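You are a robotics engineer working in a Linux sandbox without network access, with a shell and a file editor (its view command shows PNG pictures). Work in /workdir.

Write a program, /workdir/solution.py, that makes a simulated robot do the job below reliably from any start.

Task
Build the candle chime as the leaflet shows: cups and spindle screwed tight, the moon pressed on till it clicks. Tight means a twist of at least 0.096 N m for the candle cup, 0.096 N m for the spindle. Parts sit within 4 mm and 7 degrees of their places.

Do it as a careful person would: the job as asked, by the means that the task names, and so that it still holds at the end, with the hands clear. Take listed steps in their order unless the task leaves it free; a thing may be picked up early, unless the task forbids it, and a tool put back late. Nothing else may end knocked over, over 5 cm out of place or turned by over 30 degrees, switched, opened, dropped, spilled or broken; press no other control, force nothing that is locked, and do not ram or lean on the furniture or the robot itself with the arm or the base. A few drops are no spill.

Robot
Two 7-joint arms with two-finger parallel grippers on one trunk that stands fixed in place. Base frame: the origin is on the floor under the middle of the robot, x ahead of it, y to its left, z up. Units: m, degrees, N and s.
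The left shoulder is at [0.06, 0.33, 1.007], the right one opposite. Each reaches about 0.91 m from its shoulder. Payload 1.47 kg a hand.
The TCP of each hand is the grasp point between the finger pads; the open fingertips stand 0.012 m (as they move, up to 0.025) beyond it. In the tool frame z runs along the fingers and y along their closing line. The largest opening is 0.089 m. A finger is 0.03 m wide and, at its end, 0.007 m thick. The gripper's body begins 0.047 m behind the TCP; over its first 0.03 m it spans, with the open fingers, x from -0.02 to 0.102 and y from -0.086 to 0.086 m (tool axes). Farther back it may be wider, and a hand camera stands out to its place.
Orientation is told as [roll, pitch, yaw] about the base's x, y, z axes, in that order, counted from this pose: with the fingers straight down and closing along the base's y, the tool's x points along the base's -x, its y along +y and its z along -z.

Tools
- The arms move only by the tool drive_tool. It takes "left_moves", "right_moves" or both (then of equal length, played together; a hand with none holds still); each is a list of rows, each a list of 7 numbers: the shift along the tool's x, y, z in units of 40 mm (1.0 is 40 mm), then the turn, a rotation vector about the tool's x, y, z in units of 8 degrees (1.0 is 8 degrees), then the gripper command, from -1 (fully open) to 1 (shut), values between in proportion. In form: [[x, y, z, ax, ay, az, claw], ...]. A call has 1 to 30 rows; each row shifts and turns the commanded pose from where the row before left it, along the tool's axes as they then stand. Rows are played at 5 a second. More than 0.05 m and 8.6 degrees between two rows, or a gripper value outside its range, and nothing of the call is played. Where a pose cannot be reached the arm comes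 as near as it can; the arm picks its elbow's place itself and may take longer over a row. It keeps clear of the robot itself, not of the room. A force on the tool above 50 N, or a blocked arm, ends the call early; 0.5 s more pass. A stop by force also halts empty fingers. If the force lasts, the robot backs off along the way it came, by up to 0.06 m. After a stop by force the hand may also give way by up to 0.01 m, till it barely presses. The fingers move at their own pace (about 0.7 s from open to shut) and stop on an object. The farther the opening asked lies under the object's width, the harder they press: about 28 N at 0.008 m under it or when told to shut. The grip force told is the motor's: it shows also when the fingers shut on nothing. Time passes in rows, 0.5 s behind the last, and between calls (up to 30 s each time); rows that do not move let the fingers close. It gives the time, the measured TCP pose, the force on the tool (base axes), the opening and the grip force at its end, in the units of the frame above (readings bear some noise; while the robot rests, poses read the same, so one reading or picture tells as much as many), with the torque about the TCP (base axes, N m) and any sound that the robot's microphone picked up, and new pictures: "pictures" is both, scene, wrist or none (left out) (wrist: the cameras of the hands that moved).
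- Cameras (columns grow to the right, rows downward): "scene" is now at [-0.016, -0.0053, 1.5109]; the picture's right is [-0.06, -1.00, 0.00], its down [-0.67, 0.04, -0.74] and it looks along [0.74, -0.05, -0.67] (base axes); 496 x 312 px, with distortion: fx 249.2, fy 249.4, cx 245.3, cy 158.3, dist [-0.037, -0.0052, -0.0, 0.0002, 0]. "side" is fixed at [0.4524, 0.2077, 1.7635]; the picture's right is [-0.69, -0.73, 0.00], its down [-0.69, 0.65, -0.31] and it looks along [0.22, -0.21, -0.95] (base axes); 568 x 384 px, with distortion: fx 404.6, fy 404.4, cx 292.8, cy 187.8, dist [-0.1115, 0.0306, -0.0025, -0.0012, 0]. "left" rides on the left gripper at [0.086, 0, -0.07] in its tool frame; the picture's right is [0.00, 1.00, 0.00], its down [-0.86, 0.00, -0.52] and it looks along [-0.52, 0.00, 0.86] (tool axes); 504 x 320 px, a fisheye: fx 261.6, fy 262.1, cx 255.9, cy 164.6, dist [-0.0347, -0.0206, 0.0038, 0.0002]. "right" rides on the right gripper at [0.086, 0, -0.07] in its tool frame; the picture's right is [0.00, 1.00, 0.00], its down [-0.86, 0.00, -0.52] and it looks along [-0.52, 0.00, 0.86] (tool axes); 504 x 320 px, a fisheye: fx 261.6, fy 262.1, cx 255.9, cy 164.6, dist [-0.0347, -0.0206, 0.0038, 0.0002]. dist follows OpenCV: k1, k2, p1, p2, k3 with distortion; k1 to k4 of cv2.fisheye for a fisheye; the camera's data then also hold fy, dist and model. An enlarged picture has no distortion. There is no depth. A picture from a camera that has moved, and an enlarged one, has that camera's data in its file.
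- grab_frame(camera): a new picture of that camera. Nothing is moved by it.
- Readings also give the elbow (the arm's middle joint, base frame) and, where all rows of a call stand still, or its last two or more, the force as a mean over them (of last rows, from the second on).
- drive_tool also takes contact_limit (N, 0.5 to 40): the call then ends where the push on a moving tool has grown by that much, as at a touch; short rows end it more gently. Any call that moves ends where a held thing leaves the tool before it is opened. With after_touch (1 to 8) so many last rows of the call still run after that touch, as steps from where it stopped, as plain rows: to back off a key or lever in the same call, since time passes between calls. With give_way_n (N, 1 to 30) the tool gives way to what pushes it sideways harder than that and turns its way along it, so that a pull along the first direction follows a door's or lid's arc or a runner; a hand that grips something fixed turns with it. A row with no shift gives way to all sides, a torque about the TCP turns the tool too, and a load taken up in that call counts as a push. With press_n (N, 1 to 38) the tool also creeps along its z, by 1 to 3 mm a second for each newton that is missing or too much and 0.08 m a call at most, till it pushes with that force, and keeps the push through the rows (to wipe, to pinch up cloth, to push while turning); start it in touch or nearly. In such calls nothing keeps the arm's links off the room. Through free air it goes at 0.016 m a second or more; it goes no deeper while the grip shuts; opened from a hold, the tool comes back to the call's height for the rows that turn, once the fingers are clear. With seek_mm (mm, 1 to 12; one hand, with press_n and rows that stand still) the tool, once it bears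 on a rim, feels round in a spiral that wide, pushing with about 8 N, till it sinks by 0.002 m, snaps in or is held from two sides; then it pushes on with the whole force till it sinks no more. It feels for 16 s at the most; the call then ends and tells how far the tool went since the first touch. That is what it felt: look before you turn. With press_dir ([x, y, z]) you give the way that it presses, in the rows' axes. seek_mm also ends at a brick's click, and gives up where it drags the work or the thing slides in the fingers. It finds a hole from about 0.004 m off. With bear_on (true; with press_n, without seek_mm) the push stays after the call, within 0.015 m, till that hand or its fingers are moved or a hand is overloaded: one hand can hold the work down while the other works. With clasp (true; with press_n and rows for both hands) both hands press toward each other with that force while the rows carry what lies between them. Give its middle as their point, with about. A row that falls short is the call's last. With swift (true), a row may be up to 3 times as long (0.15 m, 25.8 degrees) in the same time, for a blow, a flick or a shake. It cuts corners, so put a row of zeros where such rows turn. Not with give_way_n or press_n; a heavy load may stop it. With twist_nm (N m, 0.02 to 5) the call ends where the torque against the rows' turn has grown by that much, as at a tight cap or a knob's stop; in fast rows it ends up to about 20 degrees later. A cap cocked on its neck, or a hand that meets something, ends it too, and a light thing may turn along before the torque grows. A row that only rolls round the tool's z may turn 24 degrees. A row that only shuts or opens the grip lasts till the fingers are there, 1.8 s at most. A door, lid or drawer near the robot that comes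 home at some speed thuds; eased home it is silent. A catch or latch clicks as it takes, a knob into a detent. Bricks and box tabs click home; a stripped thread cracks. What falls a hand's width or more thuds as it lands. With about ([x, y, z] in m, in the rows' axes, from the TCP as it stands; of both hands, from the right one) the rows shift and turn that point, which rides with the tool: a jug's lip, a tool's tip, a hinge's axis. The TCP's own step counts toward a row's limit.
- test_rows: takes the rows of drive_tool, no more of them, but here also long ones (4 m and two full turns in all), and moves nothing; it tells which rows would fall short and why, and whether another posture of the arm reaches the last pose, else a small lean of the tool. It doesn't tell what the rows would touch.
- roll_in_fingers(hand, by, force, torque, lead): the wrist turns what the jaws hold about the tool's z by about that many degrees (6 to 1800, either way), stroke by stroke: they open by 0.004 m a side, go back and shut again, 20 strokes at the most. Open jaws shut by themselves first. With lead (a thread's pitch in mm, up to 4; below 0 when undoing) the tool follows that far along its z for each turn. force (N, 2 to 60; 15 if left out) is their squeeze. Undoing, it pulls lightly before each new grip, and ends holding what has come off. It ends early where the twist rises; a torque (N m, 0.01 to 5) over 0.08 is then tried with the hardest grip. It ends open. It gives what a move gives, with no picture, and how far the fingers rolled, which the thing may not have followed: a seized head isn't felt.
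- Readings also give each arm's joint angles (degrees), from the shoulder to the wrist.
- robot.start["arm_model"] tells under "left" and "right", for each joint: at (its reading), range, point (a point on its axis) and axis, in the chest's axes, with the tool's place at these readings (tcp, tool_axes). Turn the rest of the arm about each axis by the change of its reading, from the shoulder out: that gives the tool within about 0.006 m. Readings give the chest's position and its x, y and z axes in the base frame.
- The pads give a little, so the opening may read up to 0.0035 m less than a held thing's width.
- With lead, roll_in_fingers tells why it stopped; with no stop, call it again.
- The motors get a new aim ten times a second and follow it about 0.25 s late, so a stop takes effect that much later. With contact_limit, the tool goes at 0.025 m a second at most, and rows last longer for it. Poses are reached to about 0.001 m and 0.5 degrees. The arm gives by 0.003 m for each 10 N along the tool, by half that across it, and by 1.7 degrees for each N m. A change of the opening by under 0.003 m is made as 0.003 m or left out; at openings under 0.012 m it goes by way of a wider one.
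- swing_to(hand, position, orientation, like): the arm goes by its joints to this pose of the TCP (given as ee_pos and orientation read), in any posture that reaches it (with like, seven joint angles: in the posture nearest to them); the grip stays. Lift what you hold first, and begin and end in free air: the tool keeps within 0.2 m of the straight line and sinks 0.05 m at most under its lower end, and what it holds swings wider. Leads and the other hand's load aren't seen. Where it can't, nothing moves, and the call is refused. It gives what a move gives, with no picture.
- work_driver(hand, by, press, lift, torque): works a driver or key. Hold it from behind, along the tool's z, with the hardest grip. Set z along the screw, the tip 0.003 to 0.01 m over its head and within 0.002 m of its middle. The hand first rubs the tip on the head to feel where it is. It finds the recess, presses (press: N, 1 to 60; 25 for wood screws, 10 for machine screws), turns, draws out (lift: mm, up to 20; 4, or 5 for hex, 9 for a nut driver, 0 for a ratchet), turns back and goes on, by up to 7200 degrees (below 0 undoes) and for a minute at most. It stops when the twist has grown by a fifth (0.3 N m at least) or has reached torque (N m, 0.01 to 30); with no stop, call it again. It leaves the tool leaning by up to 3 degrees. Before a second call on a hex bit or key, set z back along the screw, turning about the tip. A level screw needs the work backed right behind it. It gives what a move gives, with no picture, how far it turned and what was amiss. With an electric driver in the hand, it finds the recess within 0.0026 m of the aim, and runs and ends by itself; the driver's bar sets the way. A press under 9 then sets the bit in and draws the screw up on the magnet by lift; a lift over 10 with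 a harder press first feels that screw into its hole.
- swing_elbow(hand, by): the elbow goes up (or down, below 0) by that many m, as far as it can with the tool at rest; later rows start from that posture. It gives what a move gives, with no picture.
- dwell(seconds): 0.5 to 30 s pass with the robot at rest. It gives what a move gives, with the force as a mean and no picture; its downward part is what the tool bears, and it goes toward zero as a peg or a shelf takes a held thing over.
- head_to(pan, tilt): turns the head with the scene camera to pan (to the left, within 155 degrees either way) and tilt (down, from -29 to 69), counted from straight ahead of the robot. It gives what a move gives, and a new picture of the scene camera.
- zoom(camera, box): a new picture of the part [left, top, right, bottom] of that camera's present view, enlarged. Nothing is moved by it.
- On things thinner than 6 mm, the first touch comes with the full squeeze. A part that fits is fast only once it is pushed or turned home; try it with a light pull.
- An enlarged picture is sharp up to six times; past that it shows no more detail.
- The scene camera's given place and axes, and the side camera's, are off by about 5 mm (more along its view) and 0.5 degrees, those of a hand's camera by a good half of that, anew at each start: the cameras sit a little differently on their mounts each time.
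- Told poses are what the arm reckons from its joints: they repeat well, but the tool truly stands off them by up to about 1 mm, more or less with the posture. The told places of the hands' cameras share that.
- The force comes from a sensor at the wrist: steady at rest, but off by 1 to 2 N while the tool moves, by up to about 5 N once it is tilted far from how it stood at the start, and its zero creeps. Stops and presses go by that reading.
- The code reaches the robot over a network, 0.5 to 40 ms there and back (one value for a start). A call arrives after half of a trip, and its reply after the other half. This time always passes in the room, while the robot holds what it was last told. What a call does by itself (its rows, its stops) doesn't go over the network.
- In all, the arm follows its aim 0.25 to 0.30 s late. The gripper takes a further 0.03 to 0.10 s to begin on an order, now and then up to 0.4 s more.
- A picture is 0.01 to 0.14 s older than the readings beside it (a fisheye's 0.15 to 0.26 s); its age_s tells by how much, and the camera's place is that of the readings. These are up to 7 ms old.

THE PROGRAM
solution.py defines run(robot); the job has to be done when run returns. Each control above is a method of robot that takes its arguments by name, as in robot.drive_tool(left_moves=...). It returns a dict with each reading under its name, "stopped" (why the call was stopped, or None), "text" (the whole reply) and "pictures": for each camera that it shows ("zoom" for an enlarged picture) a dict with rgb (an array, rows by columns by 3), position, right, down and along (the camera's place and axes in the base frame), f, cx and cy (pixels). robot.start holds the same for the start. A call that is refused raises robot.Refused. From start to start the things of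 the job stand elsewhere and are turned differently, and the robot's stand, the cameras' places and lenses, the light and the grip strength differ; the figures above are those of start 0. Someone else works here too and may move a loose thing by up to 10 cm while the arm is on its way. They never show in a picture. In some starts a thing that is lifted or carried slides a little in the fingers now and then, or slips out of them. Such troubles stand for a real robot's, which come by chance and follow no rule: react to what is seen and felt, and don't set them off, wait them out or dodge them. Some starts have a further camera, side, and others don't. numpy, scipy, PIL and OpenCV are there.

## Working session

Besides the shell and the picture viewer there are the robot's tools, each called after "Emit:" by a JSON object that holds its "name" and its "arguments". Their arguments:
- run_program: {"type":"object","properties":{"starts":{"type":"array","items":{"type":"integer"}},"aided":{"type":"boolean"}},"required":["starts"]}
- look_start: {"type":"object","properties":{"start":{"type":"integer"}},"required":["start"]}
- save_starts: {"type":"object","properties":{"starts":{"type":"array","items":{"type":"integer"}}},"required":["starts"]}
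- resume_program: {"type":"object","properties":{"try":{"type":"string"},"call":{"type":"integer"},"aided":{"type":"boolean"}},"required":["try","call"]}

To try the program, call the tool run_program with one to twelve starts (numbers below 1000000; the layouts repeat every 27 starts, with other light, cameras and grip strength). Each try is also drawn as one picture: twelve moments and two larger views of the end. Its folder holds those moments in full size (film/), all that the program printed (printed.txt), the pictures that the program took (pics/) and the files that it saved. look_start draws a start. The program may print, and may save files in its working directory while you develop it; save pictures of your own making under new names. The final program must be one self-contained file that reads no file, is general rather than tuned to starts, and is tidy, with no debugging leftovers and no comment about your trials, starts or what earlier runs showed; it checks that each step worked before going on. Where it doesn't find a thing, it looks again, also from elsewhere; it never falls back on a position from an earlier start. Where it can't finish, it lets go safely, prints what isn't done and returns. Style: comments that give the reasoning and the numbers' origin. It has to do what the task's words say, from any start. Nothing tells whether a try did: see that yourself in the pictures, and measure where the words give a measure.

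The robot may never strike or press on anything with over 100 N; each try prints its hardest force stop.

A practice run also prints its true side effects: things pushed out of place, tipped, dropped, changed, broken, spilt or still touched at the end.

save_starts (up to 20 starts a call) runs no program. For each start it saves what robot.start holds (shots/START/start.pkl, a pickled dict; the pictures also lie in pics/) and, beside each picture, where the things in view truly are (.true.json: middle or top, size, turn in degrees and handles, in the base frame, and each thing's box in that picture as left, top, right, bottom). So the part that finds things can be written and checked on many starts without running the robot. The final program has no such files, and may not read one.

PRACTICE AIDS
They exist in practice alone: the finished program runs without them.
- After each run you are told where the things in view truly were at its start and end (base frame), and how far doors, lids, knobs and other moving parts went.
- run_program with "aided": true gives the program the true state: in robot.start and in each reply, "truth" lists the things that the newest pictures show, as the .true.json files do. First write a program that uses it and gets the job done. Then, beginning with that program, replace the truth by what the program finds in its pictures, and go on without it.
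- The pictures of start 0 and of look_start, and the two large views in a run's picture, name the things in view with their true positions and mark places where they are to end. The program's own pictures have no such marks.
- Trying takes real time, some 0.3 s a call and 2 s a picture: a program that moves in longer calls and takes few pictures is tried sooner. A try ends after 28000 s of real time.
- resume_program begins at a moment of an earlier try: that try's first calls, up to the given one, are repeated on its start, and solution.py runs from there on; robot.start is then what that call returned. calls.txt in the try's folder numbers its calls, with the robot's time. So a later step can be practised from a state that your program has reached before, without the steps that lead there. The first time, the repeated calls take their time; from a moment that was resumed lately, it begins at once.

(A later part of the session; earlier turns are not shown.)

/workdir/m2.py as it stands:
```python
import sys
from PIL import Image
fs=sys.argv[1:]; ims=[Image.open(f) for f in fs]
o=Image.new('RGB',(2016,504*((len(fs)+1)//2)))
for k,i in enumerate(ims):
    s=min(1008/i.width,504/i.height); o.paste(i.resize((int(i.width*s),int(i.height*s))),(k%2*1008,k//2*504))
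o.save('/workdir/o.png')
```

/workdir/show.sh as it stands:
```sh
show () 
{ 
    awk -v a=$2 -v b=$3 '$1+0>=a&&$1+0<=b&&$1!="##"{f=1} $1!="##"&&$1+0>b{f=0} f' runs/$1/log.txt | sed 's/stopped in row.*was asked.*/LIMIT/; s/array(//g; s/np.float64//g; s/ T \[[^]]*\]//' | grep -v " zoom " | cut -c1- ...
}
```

```bash
cd /workdir; r=runs/024_start12; ls $r/v01[0-9]*measure* | tr '\n' ' '; . ./show.sh; show 024_start12 95 125 | cut -c1-200; fs=$(ls $r/v01[1-4]*measure* | head -4); python3 m2.py $fs
```

```text
runs/024_start12/v0107_measure.jpg runs/024_start12/v0121_measure.jpg runs/024_start12/v0124_measure.jpg runs/024_start12/v0138_measure.jpg runs/024_start12/v0141_measure.jpg runs/024_start12/v0155_measure.jpg runs/024_start12/v0158_measure.jpg runs/024_start12/v0179_measure.jpg 95 t 227.4 l 11 {'twist_nm': 0.09} p [0.731, 0.0599, 0.7994] F [-2.0, -2.1, 3.3] w 0.0201 j [4, 55, 23, 70, -9, 44, -40]  
## stroke 78 z 1.1
96 t 230.4 l 11  p [0.7278, 0.053, 0.7988] F [-0.5, -0.3, 0.4] w 0.0343 j [31, 53, -9, 71, -6, 44, 47]  
97 t 235.4 l 11 {'twist_nm': 0.09} p [0.7306, 0.0602, 0.7971] F [1.4, -2.4, 0.5] w 0.0204 j [5, 55, 22, 70, -9, 44, -40]  
## stroke 78 z -1.2
98 t 238.4 l 11  p [0.7266, 0.0523, 0.7985] F [-0.4, -0.5, 0.2] w 0.0347 j [32, 53, -10, 71, -6, 44, 47]  
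99 t 241.4 l 11 {'twist_nm': 0.09} p [0.7302, 0.061, 0.7983] F [-3.6, 1.9, 2.7] w 0.0207 j [5, 55, 22, 70, -9, 45, -40]  
## stroke 78 z -0.0
100 t 244.9 l 11  p [0.7263, 0.0506, 0.798] F [-0.7, -0.7, 0.3] w 0.034 j [32, 53, -10, 71, -6, 44, 47]  
101 t 248.3 l 11 {'twist_nm': 0.09} p [0.7298, 0.0588, 0.7984] F [0.4, -0.8, 0.4] w 0.0201 j [8, 53, 18, 74, -8, 40, -27] stopped in row 11 (left hand): the torque grew by the amount asked; the comman
102 t 249.7 l 4  p [0.73, 0.0589, 0.7984] F [-0.16, -2.47, 1.76] w 0.0201 j [8, 53, 18, 73, -8, 41, -29]  
## twist 69 0.127
103 t 251.0 l 4  p [0.7302, 0.0592, 0.7984] F [-0.24, -3.69, 2.15] w 0.0201 j [7, 53, 19, 73, -8, 42, -32]  
## twist 71 0.152
104 t 252.4 l 4  p [0.7305, 0.0598, 0.7987] F [0.14, -3.61, 2.61] w 0.0201 j [6, 54, 20, 72, -8, 42, -34]  
## twist 74 0.169
105 t 255.2 l 10  p [0.7207, 0.0738, 0.8506] F [-0.07, -0.73, 0.49] w 0.0343 j [4, 47, 21, 76, -7, 46, -35]  
## measure  {'base': (0.69, 490), 'cup': (0.62, 612)} base [691.96  11.5  748.53] 0.5 obs [[ 0.3, -0.4,  0.1])]
## check cup 0.62 evidence 145 [-0.29 -0.22  0.34] [-0.01  0.1  -0.  ]
## ======== fit cup t 255.2 wall 403
108 t 258.3 l 8  p [0.535, 0.0925, 0.812] F [-0.64, 0.48, -0.64] w 0.0343 j [12, 34, 18, 97, -14, 65, -26]  
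## recognise cup 0.46 [0. 0. 1.] 0.46 [0. 0. 1.]
## refind cup 0.81 [514.93  34.13 755.07] tilt 0.1 yaw 0
## plan cup left w 21 cost 0.6 lean 25 head [-120.   -7.] centre [ 0.   0.  24.6] op 35
110 t 261.9 l 1  p [0.5351, 0.0925, 0.8121] F [-0.11, 0.3, -0.72] w 0.0343 j [12, 34, 18, 97, -14, 65, -26]  
111 t 265.0 l 12  p [0.5261, 0.0539, 0.834] F [0.58, -0.27, 0.29] w 0.0343 j [-16, 33, 43, 108, 4, 49, -100]  
## refind cup 0.7 [515.45  33.91 755.73] tilt 0.1 yaw 0
113 t 266.0 l 1  p [0.5244, 0.0507, 0.8274] F [0.6, -0.2, 0.2] w 0.0343 j [-15, 34, 42, 109, 4, 48, -100]  
114 t 269.0 l 12 {'contact_limit': 5} p [0.514, 0.0328, 0.7849] F [0.4, -0.2, 0.4] w 0.0343 j [-12, 38, 40, 110, 2, 42, -98]  
115 t 270.7 l 1  p [0.5141, 0.0328, 0.785] F [0.52, -0.25, 0.53] w 0.0207 j [-12, 38, 40, 110, 2, 42, -98]  
116 t 271.9 l 3  p [0.5147, 0.0326, 0.7993] F [0.6, -0.3, -0.5] w 0.0207 j [-12, 36, 41, 110, 3, 43, -98]  
117 t 280.1 r 30  p [0.6057, -0.138, 0.8472] F [1.2, 0.0, 0.0] w 0.0316 j [-25, 26, 38, 123, 93, 28, 127]  
118 t 280.9 r 1  p [0.6181, -0.133, 0.8455] F [0.9, -0.1, -0.3] w 0.0316 j [-25, 28, 38, 121, 103, 27, 123]  
119 t 286.5 l 21  p [0.735, -0.0302, 0.8238] F [-0.17, -1.46, -0.17] w 0.0207 j [38, 54, -13, 69, 0, 34, 26]  
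## measure  {'base': (0.8, 297), 'cup': (0.69, 520)} base [690.92  10.72 748.66] -1.3 ('held', [-0.6,  0.2,  0.8,  0.3, -0.1,  0.7]), 0.0) obs [[ 0.6, -1.2,  0.3])]
122 t 288.7 l 6  p [0.7338, -0.0329, 0.8133] F [-0.49, -1.09, 0.17] w 0.0207 j [38, 55, -12, 69, 0, 33, 25]  
## measure  {'base': (0.81, 247), 'cup': (0.69, 508)} base [690.86  10.2  748.82] -1.8 ('held', [-0.6,  0.2,  0.9,  0.4, -0.1,  0.4]), 0.0) obs [[ 0.4, -1.2,  0.3])]
125 t 290.3 l 3  p [0.7339, -0.033, 0.8134] F [-0.49, -1.08, 0.18] w 0.0207 j [38, 55, -12, 69, 0, 33, 25]  
```

View /workdir/o.png

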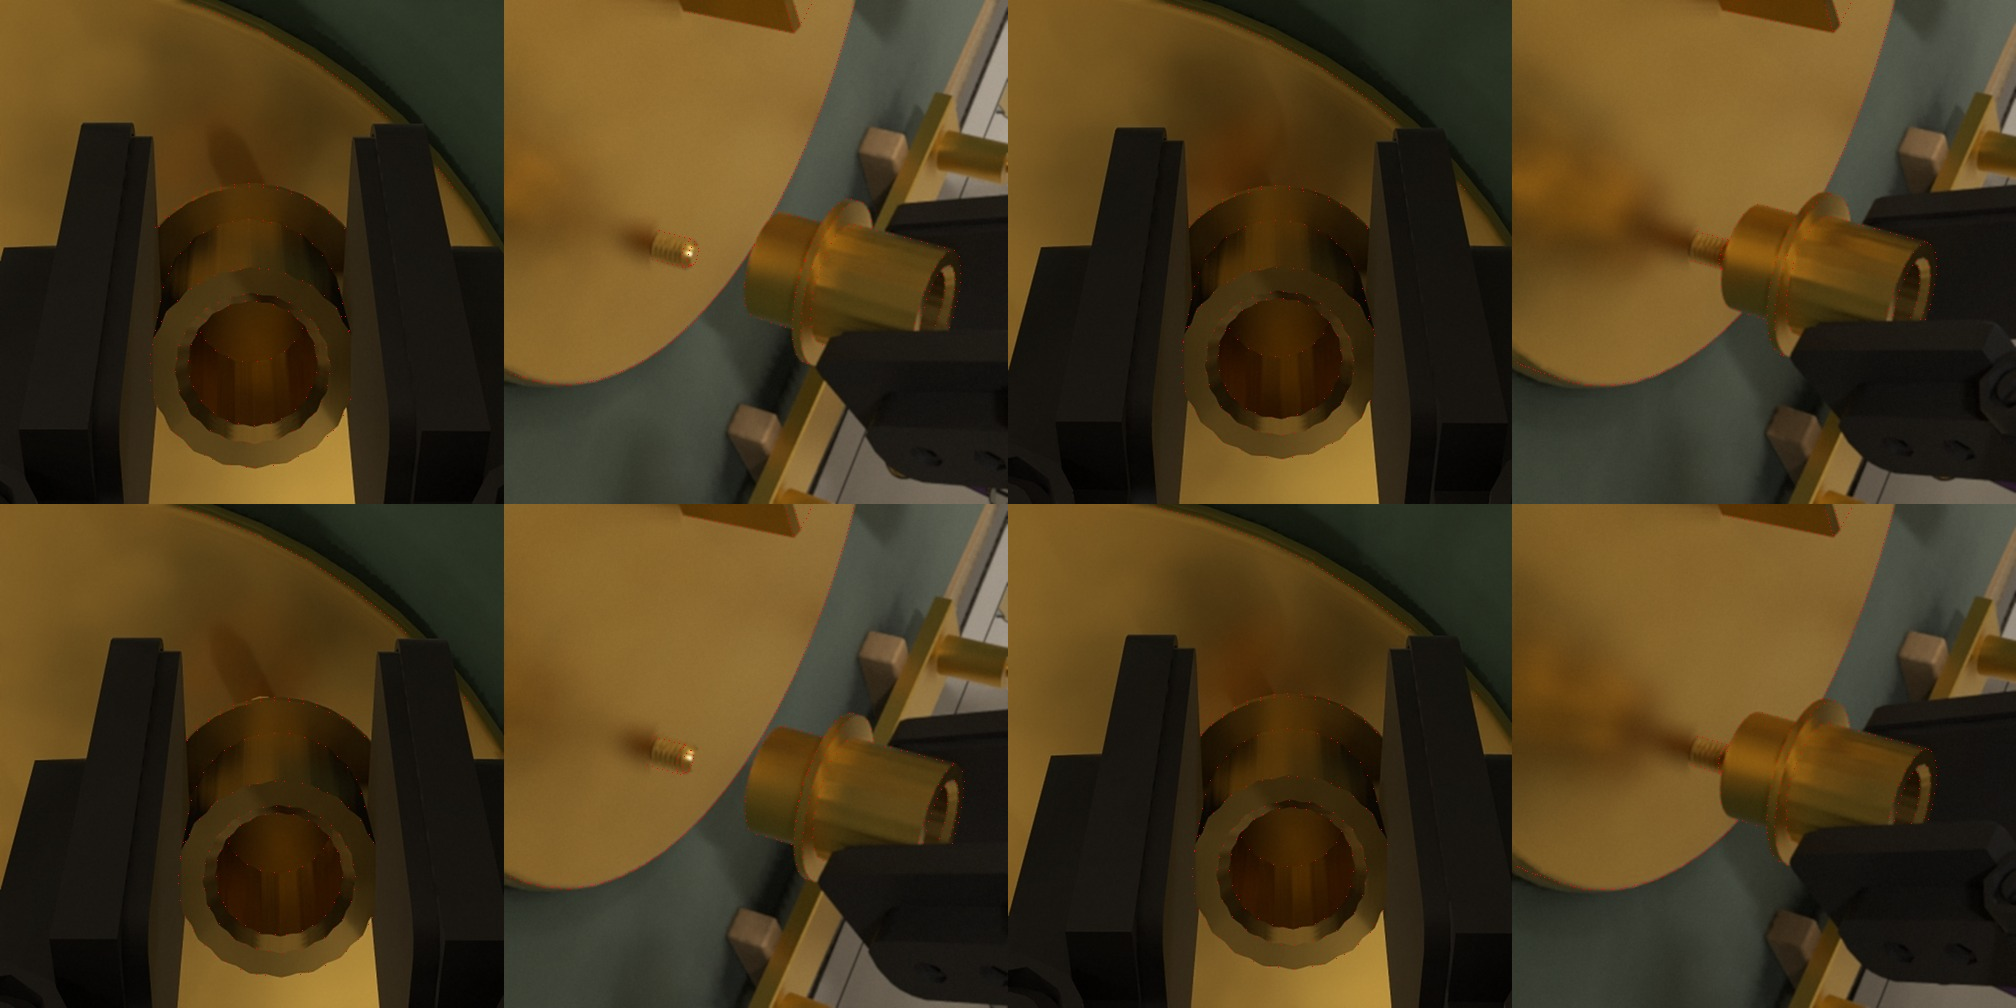

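```bash
cd /workdir; . ./show.sh; show 024_start4 28 56 | cut -c1-220; echo ...; show 024_start4 150 190 | cut -c1-200; grep "^## measure" runs/024_start4/log.txt | sed 's/.*} base//' | awk '{print $4 ~ /]/ ? $5 : $4}' | head -70 | tr '\n' ' '
```

```text
28 t 45.5 l 6  p [0.6219, 0.3323, 1.1406] F [0.49, -0.24, 0.91] w 0.0889 j [-15, 5, 19, 88, -12, 72, 4]  
30 t 48.5 l 11  p [0.6538, 0.0547, 1.1133] F [0.74, -0.55, 0.03] w 0.0889 j [-2, 11, 32, 96, -21, 41, 43]  
32 t 50.9 l 9  p [0.5888, 0.3958, 1.0483] F [-0.2, -0.3, 0.3] w 0.0889 j [-23, 11, 18, 91, -3, 79, -4]  
33 t 52.8 r 6  p [0.6351, -0.3889, 1.1432] F [-0.29, -0.72, -0.12] w 0.0889 j [-12, 4, 6, 91, 0, 65, -5]  
35 t 55.4 r 9  p [0.6202, -0.1603, 1.1328] F [-0.35, -0.24, -0.39] w 0.0889 j [4, 10, 17, 83, -9, 72, 22]  
37 t 57.4 r 7  p [0.5904, -0.3958, 1.0473] F [0.0, 0.1, 0.1] w 0.0889 j [-12, 11, 6, 90, -1, 79, -7]  
## ======== fit cup t 57.4 wall 149
38 t 90.0 r 10  p [0.6642, -0.2672, 0.8382] F [0.41, 0.61, -0.17] w 0.0889 j [3, 46, 14, 73, -27, 78, -28]  
## recognise cup 0.4 [ 0.01 -0.    1.  ] 0.4 [ 0.01 -0.    1.  ]
## refind cup 0.79 [ 659.05 -223.79  764.63] tilt 0.4 yaw 0
## plan cup right w 21 cost 0.3 lean 38 head [-45.  71.] centre [ 0.   0.  24.6] op 35
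40 t 94.1 r 1  p [0.6642, -0.2672, 0.8383] F [0.17, 0.56, -0.09] w 0.0356 j [3, 46, 14, 73, -27, 78, -28]  
41 t 98.4 r 18  p [0.6336, -0.1969, 0.839] F [-0.69, -0.66, -0.41] w 0.0356 j [34, 26, -13, 112, -51, 38, 108]  
## refind cup 0.55 [ 660.17 -223.75  765.72] tilt 0.1 yaw 0
43 t 99.4 r 1  p [0.6371, -0.1998, 0.8307] F [-0.9, -0.6, -0.8] w 0.0356 j [34, 28, -14, 111, -51, 38, 108]  
44 t 102.3 r 12 {'contact_limit': 5} p [0.6566, -0.2211, 0.794] F [-0.8, -0.5, -0.4] w 0.0356 j [32, 34, -15, 108, -53, 33, 110]  
45 t 103.3 r 1  p [0.6565, -0.2211, 0.794] F [-0.71, -0.65, -0.17] w 0.0212 j [32, 34, -15, 108, -53, 33, 110]  
46 t 104.5 r 3  p [0.6571, -0.221, 0.8098] F [-3.0, -0.5, 5.0] w 0.0187 j [31, 32, -15, 108, -52, 34, 108]  
47 t 106.1 l 18  p [0.5853, 0.3924, 1.051] F [0.0, -0.5, 0.1] w 0.0889 j [-23, 11, 18, 90, -3, 80, -3] stopped in row 1 (right hand): the held thing left the tool; the commanded pose is now the measured one 
## no way left 60 stopped in row 1 (right hand): the held thing left the tool; the commanded pose is now the measured one
48 t 110.2 l 17  p [0.6383, 0.0538, 0.8786] F [0.0, -0.7, -0.9] w 0.0889 j [-10, 30, 32, 110, 79, 28, 58]  
49 t 116.7 r 25  p [0.7334, -0.0004, 0.8249] F [0.38, -0.33, -0.63] w 0.0115 j [-9, 62, 45, 76, -11, 31, -54]  
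## TROUBLE the cup has left the fingers
50 t 119.5 r 10  p [0.7218, -0.0331, 0.8679] F [0.32, -0.19, -0.48] w 0.0356 j [-16, 54, 48, 83, -9, 33, -55]  
51 t 123.5 l 17  p [0.5883, 0.3952, 1.0477] F [-0.2, -0.9, 0.0] w 0.0889 j [-23, 11, 18, 91, -4, 79, -4]  
52 t 126.3 r 11  p [0.5887, -0.3947, 1.0478] F [0.2, 0.4, 0.2] w 0.0356 j [-34, 12, 31, 91, -6, 79, -2]  
56 t 128.9 l 8  p [0.6389, 0.2609, 1.126] F [0.64, -0.69, 1.06] w 0.0889 j [-9, 6, 24, 93, -23, 65, 21]  
...
## refind cup 0.68 [ 508.92 -157.27  756.74] tilt 0.5 yaw 0
151 t 328.6 r 1  p [0.5045, -0.1417, 0.8279] F [0.4, 0.3, 0.0] w 0.0338 j [19, 16, 8, 122, -20, 47, 116]  
152 t 331.6 r 12 {'contact_limit': 5} p [0.5061, -0.1517, 0.7816] F [0.0, 0.2, 0.0] w 0.0338 j [19, 21, 6, 124, -23, 40, 118]  
153 t 333.1 r 1  p [0.5063, -0.1517, 0.7818] F [0.26, 0.25, 0.27] w 0.0209 j [19, 21, 6, 124, -23, 40, 118]  
154 t 334.2 r 3  p [0.5061, -0.1516, 0.7971] F [-0.1, 0.1, -0.5] w 0.0209 j [19, 19, 7, 124, -22, 42, 116]  
155 t 338.5 l 16  p [0.6351, 0.0251, 0.8631] F [0.2, -0.7, -0.5] w 0.0364 j [-13, 36, 41, 107, 18, 22, 107]  
156 t 342.8 r 18  p [0.7278, -0.0865, 0.8199] F [0.29, -0.09, -0.81] w 0.0205 j [1, 52, 28, 74, -27, 47, 6]  
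## measure  {'base': (0.82, 446), 'cup': (0.72, 394)} base [691.85 -42.35 749.24] 0.1 ('held', [-0.5,  0.1,  1.1,  0.2,  0.2,  0.1]), 0.0) obs [[-1.2, -0.9,  1.4])]
159 t 345.0 r 6  p [0.7287, -0.0875, 0.8108] F [0.15, -0.08, -1.03] w 0.0205 j [1, 53, 28, 74, -27, 47, 6]  
## measure  {'base': (0.81, 421), 'cup': (0.67, 393)} base [692.02 -42.15 749.46] 0.3 ('held', [-0.4,  0.2,  1. ,  0.2,  0.2,  0.2]), 0.0) obs [[-1.1, -0.6,  1.2])]
162 t 346.6 r 3  p [0.7287, -0.0874, 0.8108] F [0.14, -0.04, -1.05] w 0.0205 j [1, 53, 28, 74, -27, 47, 6]  
163 t 349.0 r 8 {'contact_limit': 3} p [0.7292, -0.0876, 0.8023] F [0.3, -2.4, -0.8] w 0.0205 j [1, 54, 27, 74, -27, 46, 5] LIMIT
## seated 3.0 3.0
164 t 351.8 r 10  p [0.7182, -0.092, 0.8561] F [0.23, -0.06, -0.21] w 0.0335 j [0, 47, 29, 77, -25, 50, 4]  
## measure  {'base': (0.66, 536), 'cup': (0.06, 29)} base [693.34 -42.11 749.56] 0.4 obs [[-1.4,  0.6,  1.4])]
## check cup 0.49 evidence 73 [-1.12 -0.35  3.42] [ 0.3   0.03 -0.  ]
## ======== screw cup t 351.8 wall 482
## plan cup right w 21 cost 1.9 lean 20 head [ 77. -37.] centre [ 0.   0.  24.4] op 36
167 t 364.5 l 16  p [0.589, 0.3951, 1.0469] F [-0.2, -1.1, 0.8] w 0.0364 j [-48, 15, 48, 90, -11, 79, 0]  
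168 t 365.8 r 1  p [0.7182, -0.0919, 0.8558] F [0.18, -0.02, -0.44] w 0.0367 j [0, 47, 29, 77, -24, 50, 4]  
169 t 368.4 r 10  p [0.7323, -0.0982, 0.856] F [0.27, 0.22, -0.22] w 0.0367 j [-12, 57, 45, 68, -22, 56, -52]  
170 swing_elbow {'hand': 'right', 'by': 0.028034797003902767} 369.6 [1, 50, 21, 68, 2, 54, -64] [0.7325, -0.0998, 0.8558] 
## measure SEARCHED {'base': (0.79, 97), 'cup': (0.57, 334)} base [692.88 -45.96 748.44] -0.4 obs []
172 t 370.7 r 1  p [0.7318, -0.0982, 0.8474] F [0.2, 0.3, -0.1] w 0.0367 j [1, 51, 21, 69, 2, 53, -64]  
173 t 373.6 r 12 {'contact_limit': 5} p [0.7362, -0.0839, 0.8029] F [0.4, 0.4, -0.4] w 0.0367 j [3, 56, 20, 67, 1, 50, -63]  
174 t 374.8 r 3  p [0.7361, -0.0839, 0.803] F [0.49, 0.15, -0.45] w 0.0367 j [3, 56, 20, 67, 1, 49, -63]  
175 t 376.0 r 3  p [0.7361, -0.0839, 0.803] F [0.46, 0.18, -0.45] w 0.0367 j [3, 56, 20, 67, 1, 49, -63]  
176 t 379.9 r 16 {'twist_nm': 0.09} p [0.7365, -0.0861, 0.804] F [-4.2, 3.8, 1.8] w 0.0209 j [40, 58, -26, 66, 5, 50, 62]  
## stroke 114 z 3.8
177 t 384.3 r 16  p [0.7376, -0.0897, 0.8003] F [0.6, 0.2, -0.5] w 0.036 j [2, 56, 21, 67, -1, 50, -63]  
178 t 389.6 r 16 {'twist_nm': 0.09} p [0.7362, -0.0829, 0.8026] F [-0.1, 6.2, -0.2] w 0.0209 j [39, 58, -24, 65, 4, 51, 62]  
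## stroke 113 z 2.4
179 t 394.1 r 16  p [0.738, -0.0931, 0.8003] F [0.6, 0.0, -0.7] w 0.0364 j [1, 56, 22, 67, -2, 50, -62]  
180 t 399.1 r 16 {'twist_nm': 0.09} p [0.7365, -0.0872, 0.8012] F [-1.3, 2.8, -0.6] w 0.0209 j [38, 57, -24, 66, 3, 50, 62]  
## stroke 114 z 1.0
181 t 403.8 r 16  p [0.7357, -0.0847, 0.8017] F [0.6, -0.7, 1.2] w 0.036 j [2, 57, 23, 67, -3, 49, -61]  
182 t 410.0 r 16 {'twist_nm': 0.09} p [0.7407, -0.0939, 0.8031] F [2.8, -4.3, 3.4] w 0.0209 j [38, 57, -23, 66, 2, 50, 62]  
## stroke 113 z 2.9
183 t 414.4 r 16  p [0.7348, -0.0824, 0.7998] F [2.7, -1.6, -1.4] w 0.0364 j [1, 57, 25, 67, -4, 49, -61]  
184 t 419.7 r 16 {'twist_nm': 0.09} p [0.7376, -0.0949, 0.801] F [0.6, -7.3, 2.9] w 0.0281 j [38, 56, -23, 68, 1, 49, 63]  
## TROUBLE the fingers shut to 28 mm instead of 21
185 t 423.7 r 10  p [0.7217, -0.0785, 0.8513] F [-0.19, -0.04, -0.7] w 0.0367 j [40, 51, -23, 68, 0, 55, 64]  
186 t 426.3 r 10  p [0.5892, -0.3957, 1.0472] F [0.7, 0.7, -0.1] w 0.0367 j [13, 11, -23, 91, 5, 79, -10]  
190 t 428.9 l 8  p [0.6434, 0.2315, 1.1275] F [0.47, -1.19, 0.34] w 0.0364 j [-40, 5, 52, 96, -6, 56, 14]  
-0.0 -0.0 0.2 0.1 0.0 0.1 0.3 0.4 -0.4 -3.7 -4.1 -4.6 -4.1 -4.0 -5.0 -4.4 -3.8 -4.4 -4.4 -3.9 -4.4 -4.8 -4.8 -4.9 -5.4 -5.5 -5.5 -4.4 -4.3 -4.4 -4.4 -4.4 -4.2 -4.7 -4.3 -4.3 -4.6 -4.8 -4.7 -4.8 -4.8 -4.9 -4.7 -4.7 -4.7 -4.7 -5.3 -5.4 -5.4 -4.6 -4.6 -4.7 -4.8 -4.9 -4.9 -5.0 -5.0 -5.2 -5.1 -4.9 -4.8 -4.4 -4.3 -4.6 -4.5 -4.6 -4.7 -5.1 -5.4 -5.2 
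```

```bash
cd /workdir; r=runs/024_start4; python3 m2.py $r/v0166_measure.jpg $r/v0166_check.jpg $r/v0171_measure.jpg $r/v0042_refind.jpg; . ./show.sh; show 024_start3 520 545 | cut -c1-200; show 024_start3 885 905 | cut -c1-200
```

```text
520 t 1262.5 l 18  p [0.7297, 0.023, 0.8686] F [-0.6, -0.32, -1.87] w 0.012 j [1, 52, 16, 75, 64, 51, -114]  
## measure  {'base': (0.79, 302), 'cup': (0.71, 368), 'cand': (0.66, 500)} base [691.58 -40.58 749.81] 0.3 ('held', [-0. , -0.1, -0.1,  0.3, -0.3, -0. ]), -0.0) obs [[ 0. ,  0.6, -1. ])]
523 t 1264.9 l 7  p [0.7317, 0.0203, 0.8562] F [-0.82, -0.07, -1.56] w 0.012 j [2, 55, 16, 72, 62, 53, -113]  
## measure  {'base': (0.8, 344), 'cup': (0.71, 396), 'cand': (0.74, 510)} base [691.13 -40.35 749.62] 0.3 ('held', [ 0.5,  0.1,  0.5,  0.1,  1.3, -0.1]), -0.0) obs [[-0.2,  0.8, -1.2])]
526 t 1266.5 l 3  p [0.7318, 0.0204, 0.8563] F [-0.87, -0.15, -1.61] w 0.012 j [2, 55, 16, 72, 62, 53, -113]  
527 t 1268.8 l 9 {'contact_limit': 3} p [0.7319, 0.0213, 0.8496] F [-0.7, 0.1, -1.3] w 0.012 j [2, 55, 16, 72, 61, 52, -113]  
528 t 1270.0 l 3 {'contact_limit': 3} p [0.7317, 0.0214, 0.84] F [-0.8, -0.2, -1.7] w 0.012 j [2, 56, 16, 72, 61, 52, -114]  
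529 t 1271.7 l 6 {'contact_limit': 3} p [0.7318, 0.0212, 0.8359] F [-1.6, 0.3, 1.0] w 0.012 j [2, 57, 16, 71, 61, 52, -114]  
## seated -0.0 0.0
530 t 1274.5 l 10  p [0.7261, 0.0688, 0.8616] F [-0.58, -0.05, -1.56] w 0.0232 j [-1, 51, 14, 76, 62, 57, -115]  
## measure  {'base': (0.81, 404), 'cup': (0.54, 490)} base [691.27 -39.42 750.54] 0.2 obs [[-0.6, -0.5, -0.3])]
## check candle 0.79 evidence 166 [-0.02 -0.44 -0.83] [-0.54 -0.05 -0.  ]
## ======== fit candle t 1274.5 wall 1618
## plan candle left w 12.3 cost 1.7 lean 82 head [64. 15.] centre [ 0.   0.  45.5] op 24
533 t 1289.8 r 9  p [0.5895, -0.3963, 1.0457] F [-0.8, -0.1, -0.1] w 0.0223 j [17, 12, -28, 90, 6, 79, -12]  
534 t 1290.5 l 1  p [0.726, 0.0692, 0.8617] F [-1.08, 0.13, -1.65] w 0.0232 j [-1, 51, 14, 76, 62, 57, -115]  
535 t 1297.7 l 29  p [0.6044, 0.2226, 0.8078] F [-1.41, 1.26, -1.37] w 0.0232 j [60, 54, -29, 99, -58, 72, 141]  
## refind candle 0.78 [637.01 289.57 801.29] tilt 0.6 yaw 0
537 t 1298.5 l 1  p [0.6075, 0.2279, 0.8058] F [-1.6, 1.6, -1.1] w 0.0232 j [60, 55, -30, 99, -59, 72, 143]  
538 t 1301.5 l 12 {'contact_limit': 5} p [0.6273, 0.2701, 0.7989] F [-2.0, 1.5, -1.0] w 0.0232 j [56, 56, -32, 100, -62, 67, 144]  
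539 t 1302.4 l 1  p [0.6273, 0.2701, 0.799] F [-2.09, 1.5, -0.68] w 0.0124 j [56, 56, -32, 100, -62, 67, 144]  
540 t 1304.1 l 6  p [0.6275, 0.27, 0.8317] F [-1.6, 1.6, -1.1] w 0.0124 j [58, 52, -33, 102, -63, 68, 142]  
541 t 1308.2 r 11  p [0.7604, -0.1915, 0.9085] F [-0.5, -0.2, 0.5] w 0.0223 j [4, 50, -14, 67, 71, 75, 39]  
## no way left 60 None
## no way left 120 None
542 t 1336.4 r 12  p [0.59, -0.3966, 1.0454] F [-0.9, -0.1, -0.3] w 0.0223 j [17, 12, -27, 90, 6, 79, -11]  
## no way left 120 None
## no way left 240 None
## TROUBLE the left hand finds no free way (None)
543 t 1367.2 r 1  p [0.59, -0.3969, 1.0474] F [-0.8, -0.5, 0.0] w 0.0223 j [17, 12, -27, 90, 5, 79, -11]  
544 t 1370.7 l 8  p [0.5666, 0.0108, 0.827] F [-1.5, 1.4, -1.7] w 0.0124 j [72, 59, -24, 83, -58, 81, 136]  
545 t 1374.8 l 18 {'contact_limit': 3} p [0.5677, 0.0102, 0.7972] F [-1.4, 1.7, -0.7] w 0.0124 j [71, 63, -23, 80, -57, 80, 137] LIMIT
## measure  {'base': (0.49, 139), 'spin': (0.53, 273), 'star': (0.5, 644)} base [691.1  -40.13 750.02] -1.3 ('lean', [0.1, 0. ])) obs [[-0.2,  0.3, -0.7])]
## check vane wheel 0.79 evidence 423 [ 0.04  0.17 -0.21] [-0.06 -0.1   0.53]
## ======== fit moon t 2021.0 wall 2792
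887 t 2024.9 r 9  p [0.6245, -0.2616, 0.8201] F [-0.96, -0.12, -0.66] w 0.0161 j [148, -43, -143, 93, 4, 61, -2]  
## recognise moon 0.33 [ 0.02 -0.99 -0.11] 0.33 [ 0.02 -0.99 -0.11]
## refind moon 0.82 [ 666.05 -238.32  753.53] tilt 96.3 yaw -1
## plan moon
## plan moon right w 14 cost 1.4 lean 89 head [-89. -89.] centre [0.  0.  7.6] op 26
## plan moon left w 2.3 cost 1.7 lean 44 head [-67. -67.] centre [-7.2  0.  33.7] op 16
889 t 2057.7 l 11  p [0.5902, 0.3977, 1.0453] F [0.5, 0.4, -1.8] w 0.0319 j [-22, 12, 17, 90, -3, 79, -5]  
890 t 2058.7 r 1  p [0.6245, -0.2613, 0.8203] F [-0.8, 0.1, -0.32] w 0.026 j [148, -43, -143, 93, 4, 61, -2]  
891 t 2062.3 r 15  p [0.6666, -0.2252, 0.8349] F [-0.78, -0.43, -0.46] w 0.026 j [157, -42, -141, 90, -22, 56, 110]  
## refind moon 0.75 [ 666.71 -238.96  754.49] tilt 94.9 yaw -1
893 t 2064.6 r 1  p [0.6662, -0.2237, 0.8266] F [-1.1, -0.3, -0.6] w 0.026 j [157, -43, -140, 90, -25, 56, 112]  
894 t 2067.5 r 12 {'contact_limit': 5} p [0.6668, -0.2188, 0.781] F [-1.0, -0.4, -0.6] w 0.026 j [157, -49, -139, 90, -31, 52, 115]  
895 t 2068.4 r 1  p [0.6668, -0.2188, 0.7809] F [-0.94, -0.35, -0.43] w 0.0137 j [157, -49, -139, 90, -31, 52, 115]  
896 t 2069.6 r 3  p [0.6661, -0.2195, 0.7957] F [-0.7, -0.3, -0.7] w 0.0137 j [156, -48, -138, 90, -30, 53, 115]  
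897 t 2079.7 r 30  p [0.579, -0.0263, 0.9173] F [-1.0, -0.5, -1.1] w 0.0137 j [175, -68, -92, 81, -90, 112, 145]  
898 swing_elbow {'hand': 'right', 'by': 0.11252660080805277} 2080.5 [175, -68, -92, 81, -90, 112, 145] [0.5791, -0.0263, 0.9173] 
## no way right 60 None
899 t 2082.2 r 19  p [0.5797, -0.0166, 0.9173] F [-0.8, -0.6, -0.8] w 0.0137 j [175, -68, -92, 82, -91, 111, 142]  
900 swing_elbow {'hand': 'right', 'by': 0.1144264417522205} 2083.1 [175, -68, -92, 82, -91, 111, 142] [0.5797, -0.0166, 0.9173] 
## no way right 120 None
901 t 2084.1 r 19  p [0.581, -0.0072, 0.9183] F [-0.8, -0.6, -0.9] w 0.0137 j [176, -68, -92, 82, -91, 109, 139]  
902 swing_elbow {'hand': 'right', 'by': 0.11449914797988359} 2084.9 [176, -68, -92, 82, -91, 109, 139] [0.5807, -0.0071, 0.9183] 
## no way right 120 None
903 t 2085.9 r 18  p [0.582, 0.0023, 0.9196] F [-0.5, -0.7, -0.7] w 0.0137 j [175, -67, -92, 82, -90, 106, 137]  
904 swing_elbow {'hand': 'right', 'by': 0.11170661023045247} 2086.8 [175, -67, -92, 82, -90, 106, 137] [0.5817, 0.0025, 0.9194] 
## no way right 240 None
## TROUBLE the right hand finds no free way (None)
905 t 2087.6 l 1  p [0.5903, 0.3948, 1.0479] F [-0.1, -0.2, -1.8] w 0.0319 j [-22, 11, 17, 90, -4, 79, -5]  
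```

View /workdir/o.png

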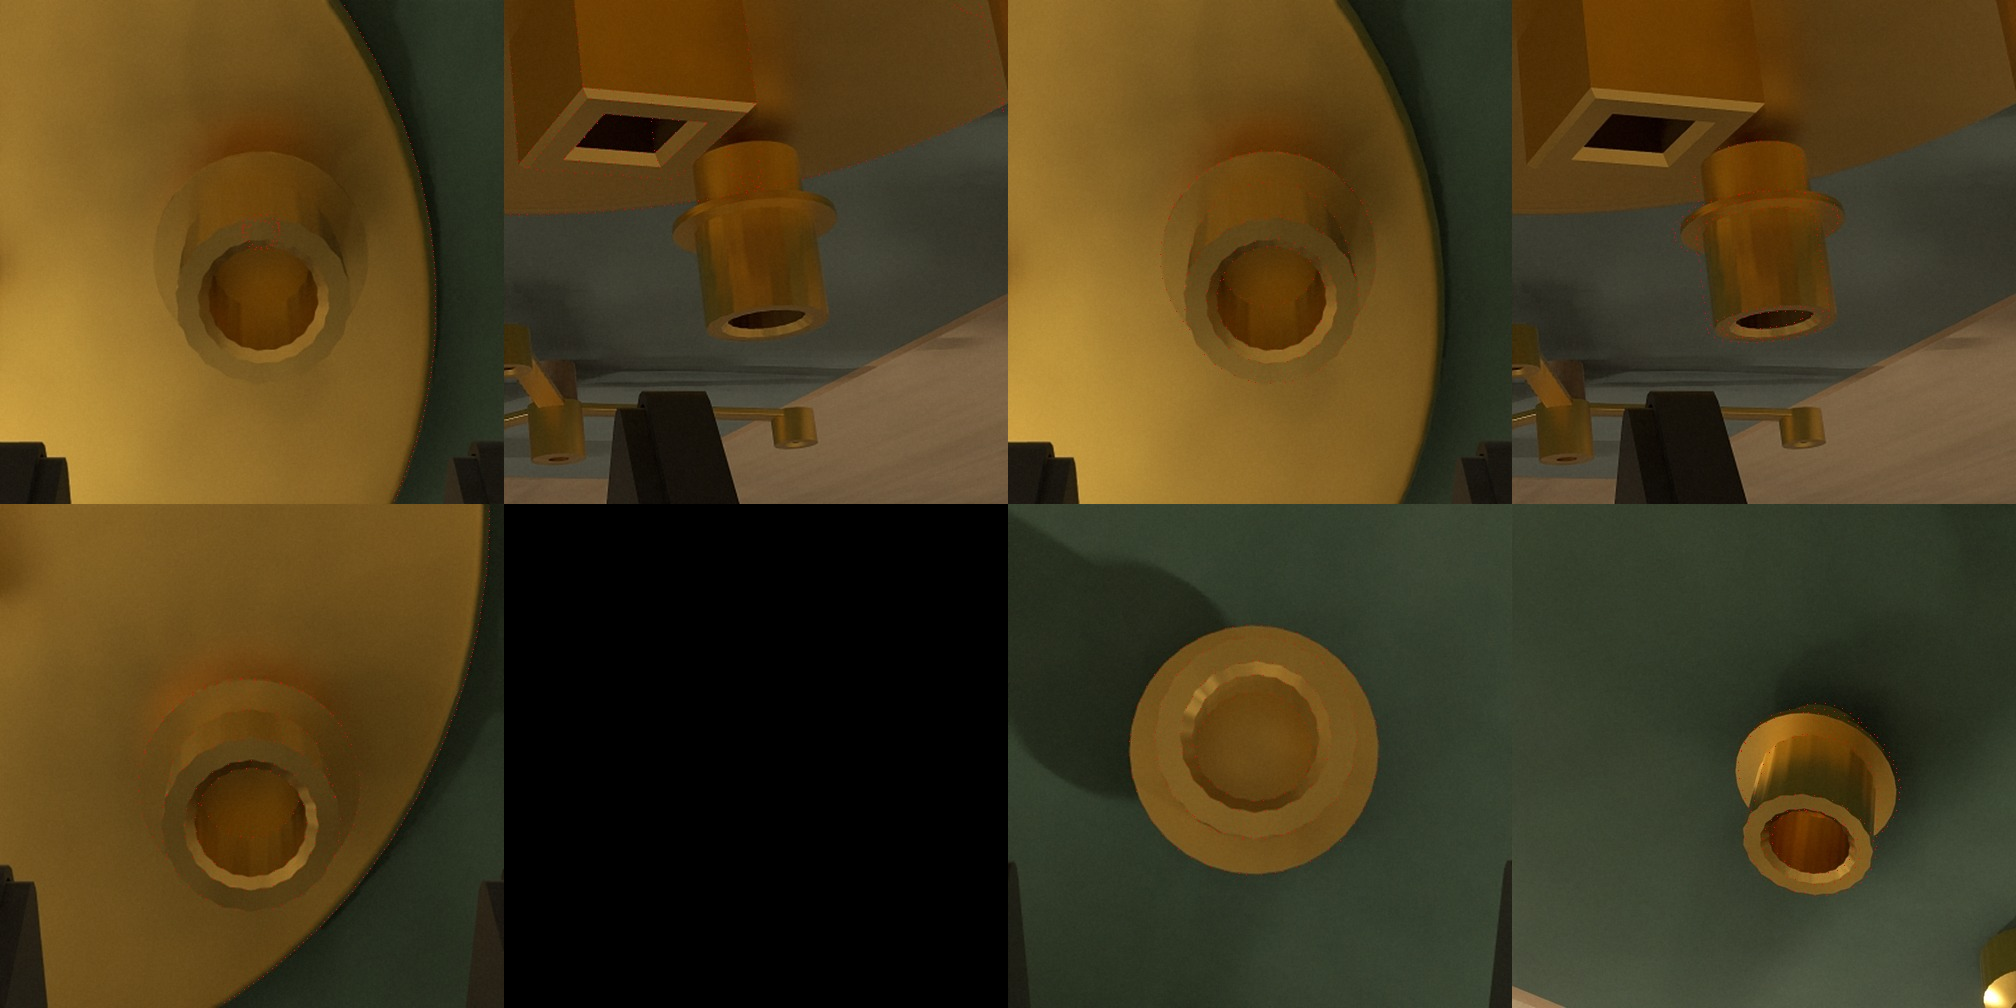

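```bash
cd /workdir; awk '/======== fit star/{f=1} /======== press/{f=0} f' runs/024_start13/log.txt | grep "^##" | sed 's/array(//g; s/np.float64//g' | grep -v "stall\|recognise\|refind\|nudge" | cut -c1-210 | head -48; ls runs/024_start13 | grep -v "^[mvc][0-9]"; awk '$4=="r" && /j \[[-0-9]*, -/ {print; n++} n>1{exit}' runs/024_start3/log.txt | cut -c1-200
```

```text
## ======== fit star carrier t 1418.6 wall 1846
## plan star carrier right w 16 cost 0.5 lean 15 head [-55.   3.] centre [ 0.   0.  11.2] op 31
## measure  {'base': (0.86, 217), 'colu': (0.6, 37), 'spin': (0.76, 325), 'star': (0.8, 656)} base [ 692.21 -138.76  749.74] -1.3 ('lean', [0.1, 0.1])) ('held', [-0.5,  0.1, -0. ,  0.4,  0.1,  0.1]), -0.0) obs 
## measure  {'base': (0.86, 220), 'colu': (0.72, 40), 'spin': (0.8, 321), 'star': (0.77, 659)} base [ 692.45 -138.66  749.65] -1.1 ('lean', [0.1, 0. ])) ('held', [-0.5,  0.1, -0. ,  0.4,  0.1,  0.1]), -0.1) obs
## seated 0.2 0.0
## measure  {'base': (0.86, 261), 'colu': (0.79, 64), 'spin': (0.62, 444)} base [ 692.56 -138.44  749.8 ] -0.9 ('lean', [0.1, 0.1])) obs [[ 0.1, -0.6,  0.2])]
## check star carrier 0.79 evidence 320 [ 0.26  0.72 -0.3 ] [-0.49  0.63 -0.13]
## ======== fit striker t 1462.1 wall 1907
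## plan striker right w 2 cost 0.2 lean 21 head [-101.   29.] centre [-1.1  0.  83.7] op 18
## measure  {'base': (0.84, 248), 'colu': (0.58, 103), 'spin': (0.68, 67), 'star': (0.75, 485), 'stri': (0.62, 427)} base [ 691.68 -138.93  749.08] -0.5 ('lean', [ 0.2, -0. ])) ('held', [ 0.3, -0.2, -1. , -0.3,
## measure  {'base': (0.85, 242), 'colu': (0.58, 100), 'spin': (0.57, 46), 'star': (0.74, 437), 'stri': (0.62, 425)} base [ 691.49 -139.24  749.08] -0.4 ('lean', [ 0.2, -0.1])) ('held', [ 0.2, -0.2, -0.8, -0.5,
## seated -1.4 0.0
## measure  {'base': (0.86, 274), 'colu': (0.72, 70), 'spin': (0.77, 175), 'star': (0.65, 635)} base [ 691.5  -138.94  749.19] -0.7 ('lean', [ 0.2, -0.1])) obs [[-0.7, -0.6, -0.9])]
## check striker 0.69 evidence 168 [-0.95 -0.08  0.25] [-0.08  0.21  0.71]
## ======== fit striker t 1502.8 wall 1968
## plan striker right w 2 cost 0.5 lean 25 head [95. 29.] centre [-1.2  0.  83.6] op 16
## measure  {'base': (0.83, 448), 'colu': (0.7, 162), 'spin': (0.8, 412), 'star': (0.74, 554), 'stri': (0.69, 147)} base [ 691.92 -138.94  748.82] -0.4 ('lean', [ 0.2, -0. ])) ('held', [ 0.3,  0.2, -0.8,  0.3, 
## measure  {'base': (0.85, 444), 'colu': (0.67, 162), 'spin': (0.79, 367), 'star': (0.74, 502), 'stri': (0.7, 173)} base [ 692.29 -139.35  748.79] -0.4 ('lean', [0.1, 0. ])) ('held', [-0.4,  0.3, -0. ,  0.6, -
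## seated -1.4 0.0
## measure  {'base': (0.88, 265), 'colu': (0.75, 75), 'spin': (0.78, 302), 'star': (0.64, 574), 'stri': (0.53, 275)} base [ 692.46 -139.09  749.29] -0.5 ('lean', [0.1, 0. ])) obs [[-0.9, -0.4, -0.2])]
## check striker 0.74 evidence 191 [ 0.81 -0.6   0.1 ] [-0.09 -0.46 -1.03]
## ======== fit striker t 1547.0 wall 2042
## plan striker right w 2 cost 0.1 lean 7 head [-61.  29.] centre [ 0.1  0.  83.7] op 16
## measure  {'base': (0.8, 243), 'colu': (0.79, 197), 'spin': (0.84, 158), 'star': (0.83, 547), 'stri': (0.79, 301)} base [ 694.09 -138.4   749.32] -0.6 ('lean', [-0.6,  0. ])) ('held', [ 0.4, -0.2,  0.3, -0.3,
## measure  {'base': (0.81, 225), 'colu': (0.79, 213), 'spin': (0.84, 182), 'star': (0.82, 507), 'stri': (0.8, 335)} base [ 692.81 -138.    749.48] -0.5 ('lean', [-0.1, -0.1])) ('held', [-1.1, -0.2,  1.9, -0.3,
## seated -1.7 0.0
## measure  {'base': (0.88, 406), 'colu': (0.68, 220), 'spin': (0.78, 259), 'star': (0.69, 698), 'stri': (0.74, 280)} base [ 691.72 -138.56  749.68] -0.6 ('lean', [ 0.1, -0.1])) obs [[-1. , -0.4, -0.8])]
## check striker 0.66 evidence 164 [-0.3   0.19  0.12] [ 0.02 -0.34 -0.32]
## ======== align star carrier t 1593.2 wall 2138
## measure  {'base': (0.94, 197), 'colu': (0.92, 1), 'spin': (0.79, 198), 'star': (0.75, 327), 'stri': (0.76, 251)} base [ 692.   -138.36  749.75] -0.6 ('lean', [ 0.1, -0.1])) obs []
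## plan star carrier right w 16 cost 0.5 lean 14 head [ 50. -10.] centre [ 0.   0.  11.2] op 30
## measure  {'base': (0.89, 230), 'colu': (0.65, 31), 'spin': (0.75, 141), 'star': (0.77, 334), 'stri': (0.76, 211)} base [ 692.99 -138.85  750.52] -0.6 ('lean', [-0.1, -0. ])) obs []
## measure  {'base': (0.91, 178), 'colu': (0.58, 28), 'spin': (0.73, 108), 'star': (0.75, 338), 'stri': (0.69, 173)} base [ 692.39 -138.75  750.31] -0.6 ('lean', [-0.,  0.])) obs []
## ======== align striker t 1612.6 wall 2172
## measure  {'base': (0.9, 206), 'colu': (0.66, 18), 'spin': (0.86, 232), 'star': (0.8, 354), 'stri': (0.81, 299)} base [ 691.57 -137.83  749.72] -0.4 ('lean', [ 0. , -0.2])) obs []
## ======== align striker t 1616.0 wall 2177
## measure  {'base': (0.89, 241), 'colu': (0.75, 84), 'spin': (0.79, 26), 'star': (0.88, 233), 'stri': (0.81, 297)} base [ 692.15 -139.51  749.46] -0.8 ('lean', [-0.1,  0.3])) obs []
## ======== align striker t 1620.2 wall 2182
## measure  {'base': (0.83, 221), 'colu': (0.74, 85), 'spin': (0.63, 46), 'star': (0.78, 230), 'stri': (0.73, 317)} base [ 692.59 -138.09  749.82] -0.4 ('lean', [-0.1, -0.1])) obs []
## ======== fit vane wheel t 1625.9 wall 2188
## plan vane wheel left w 16 cost 0.9 lean 40 head [-55. -55.] centre [ 0.   0.  15.5] op 30
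## measure  {'base': (0.97, 36), 'spin': (0.79, 121), 'star': (0.77, 481), 'vane': (0.81, 561)} base [ 693.37 -139.21  749.82] -0.4 ('lean', [-0.3,  0.1])) ('held', [-0. ,  0.5, -0.7, -0.1, -0.2, -0.1]), -1.3) 
## measure  {'base': (0.97, 39), 'spin': (0.86, 144), 'star': (0.78, 436), 'vane': (0.81, 572)} base [ 692.87 -138.97  749.85] -0.3 ('lean', [-0.3,  0.1])) ('held', [-0. ,  0.5, -0.7, -0.1, -0.2, -0.1]), -1.3) 
## seated -0.2 0.0
## measure  {'base': (0.6, 172), 'colu': (0.75, 17), 'spin': (0.64, 426), 'star': (0.46, 740)} base [ 692.95 -139.5   749.85] 0.1 ('lean', [-0.3,  0.1])) obs [[-0.1,  1.1,  0.2])]
## check vane wheel 0.79 evidence 445 [ 0.04  0.32 -0.11] [-0.02 -0.02  0.33]
## ======== fit moon t 1670.4 wall 2255
## plan moon
calls.txt
film
film.png
log.txt
pics
printed.txt
solution.py
3 t 5.2 r 2  p [0.4391, -0.1451, 1.0477] F [-0.2, -0.2, 0.0] T [0.03, -0.03, 0.0] w 0.0888 j [83, -19, -49, 116, -14, 77, -142]  
624 t 1515.8 r 18  p [0.5898, -0.3964, 1.0464] F [-0.8, -0.8, 0.1] T [0.1, -0.12, 0.0] w 0.0211 j [114, -28, -104, 89, -27, 84, 12]  
```

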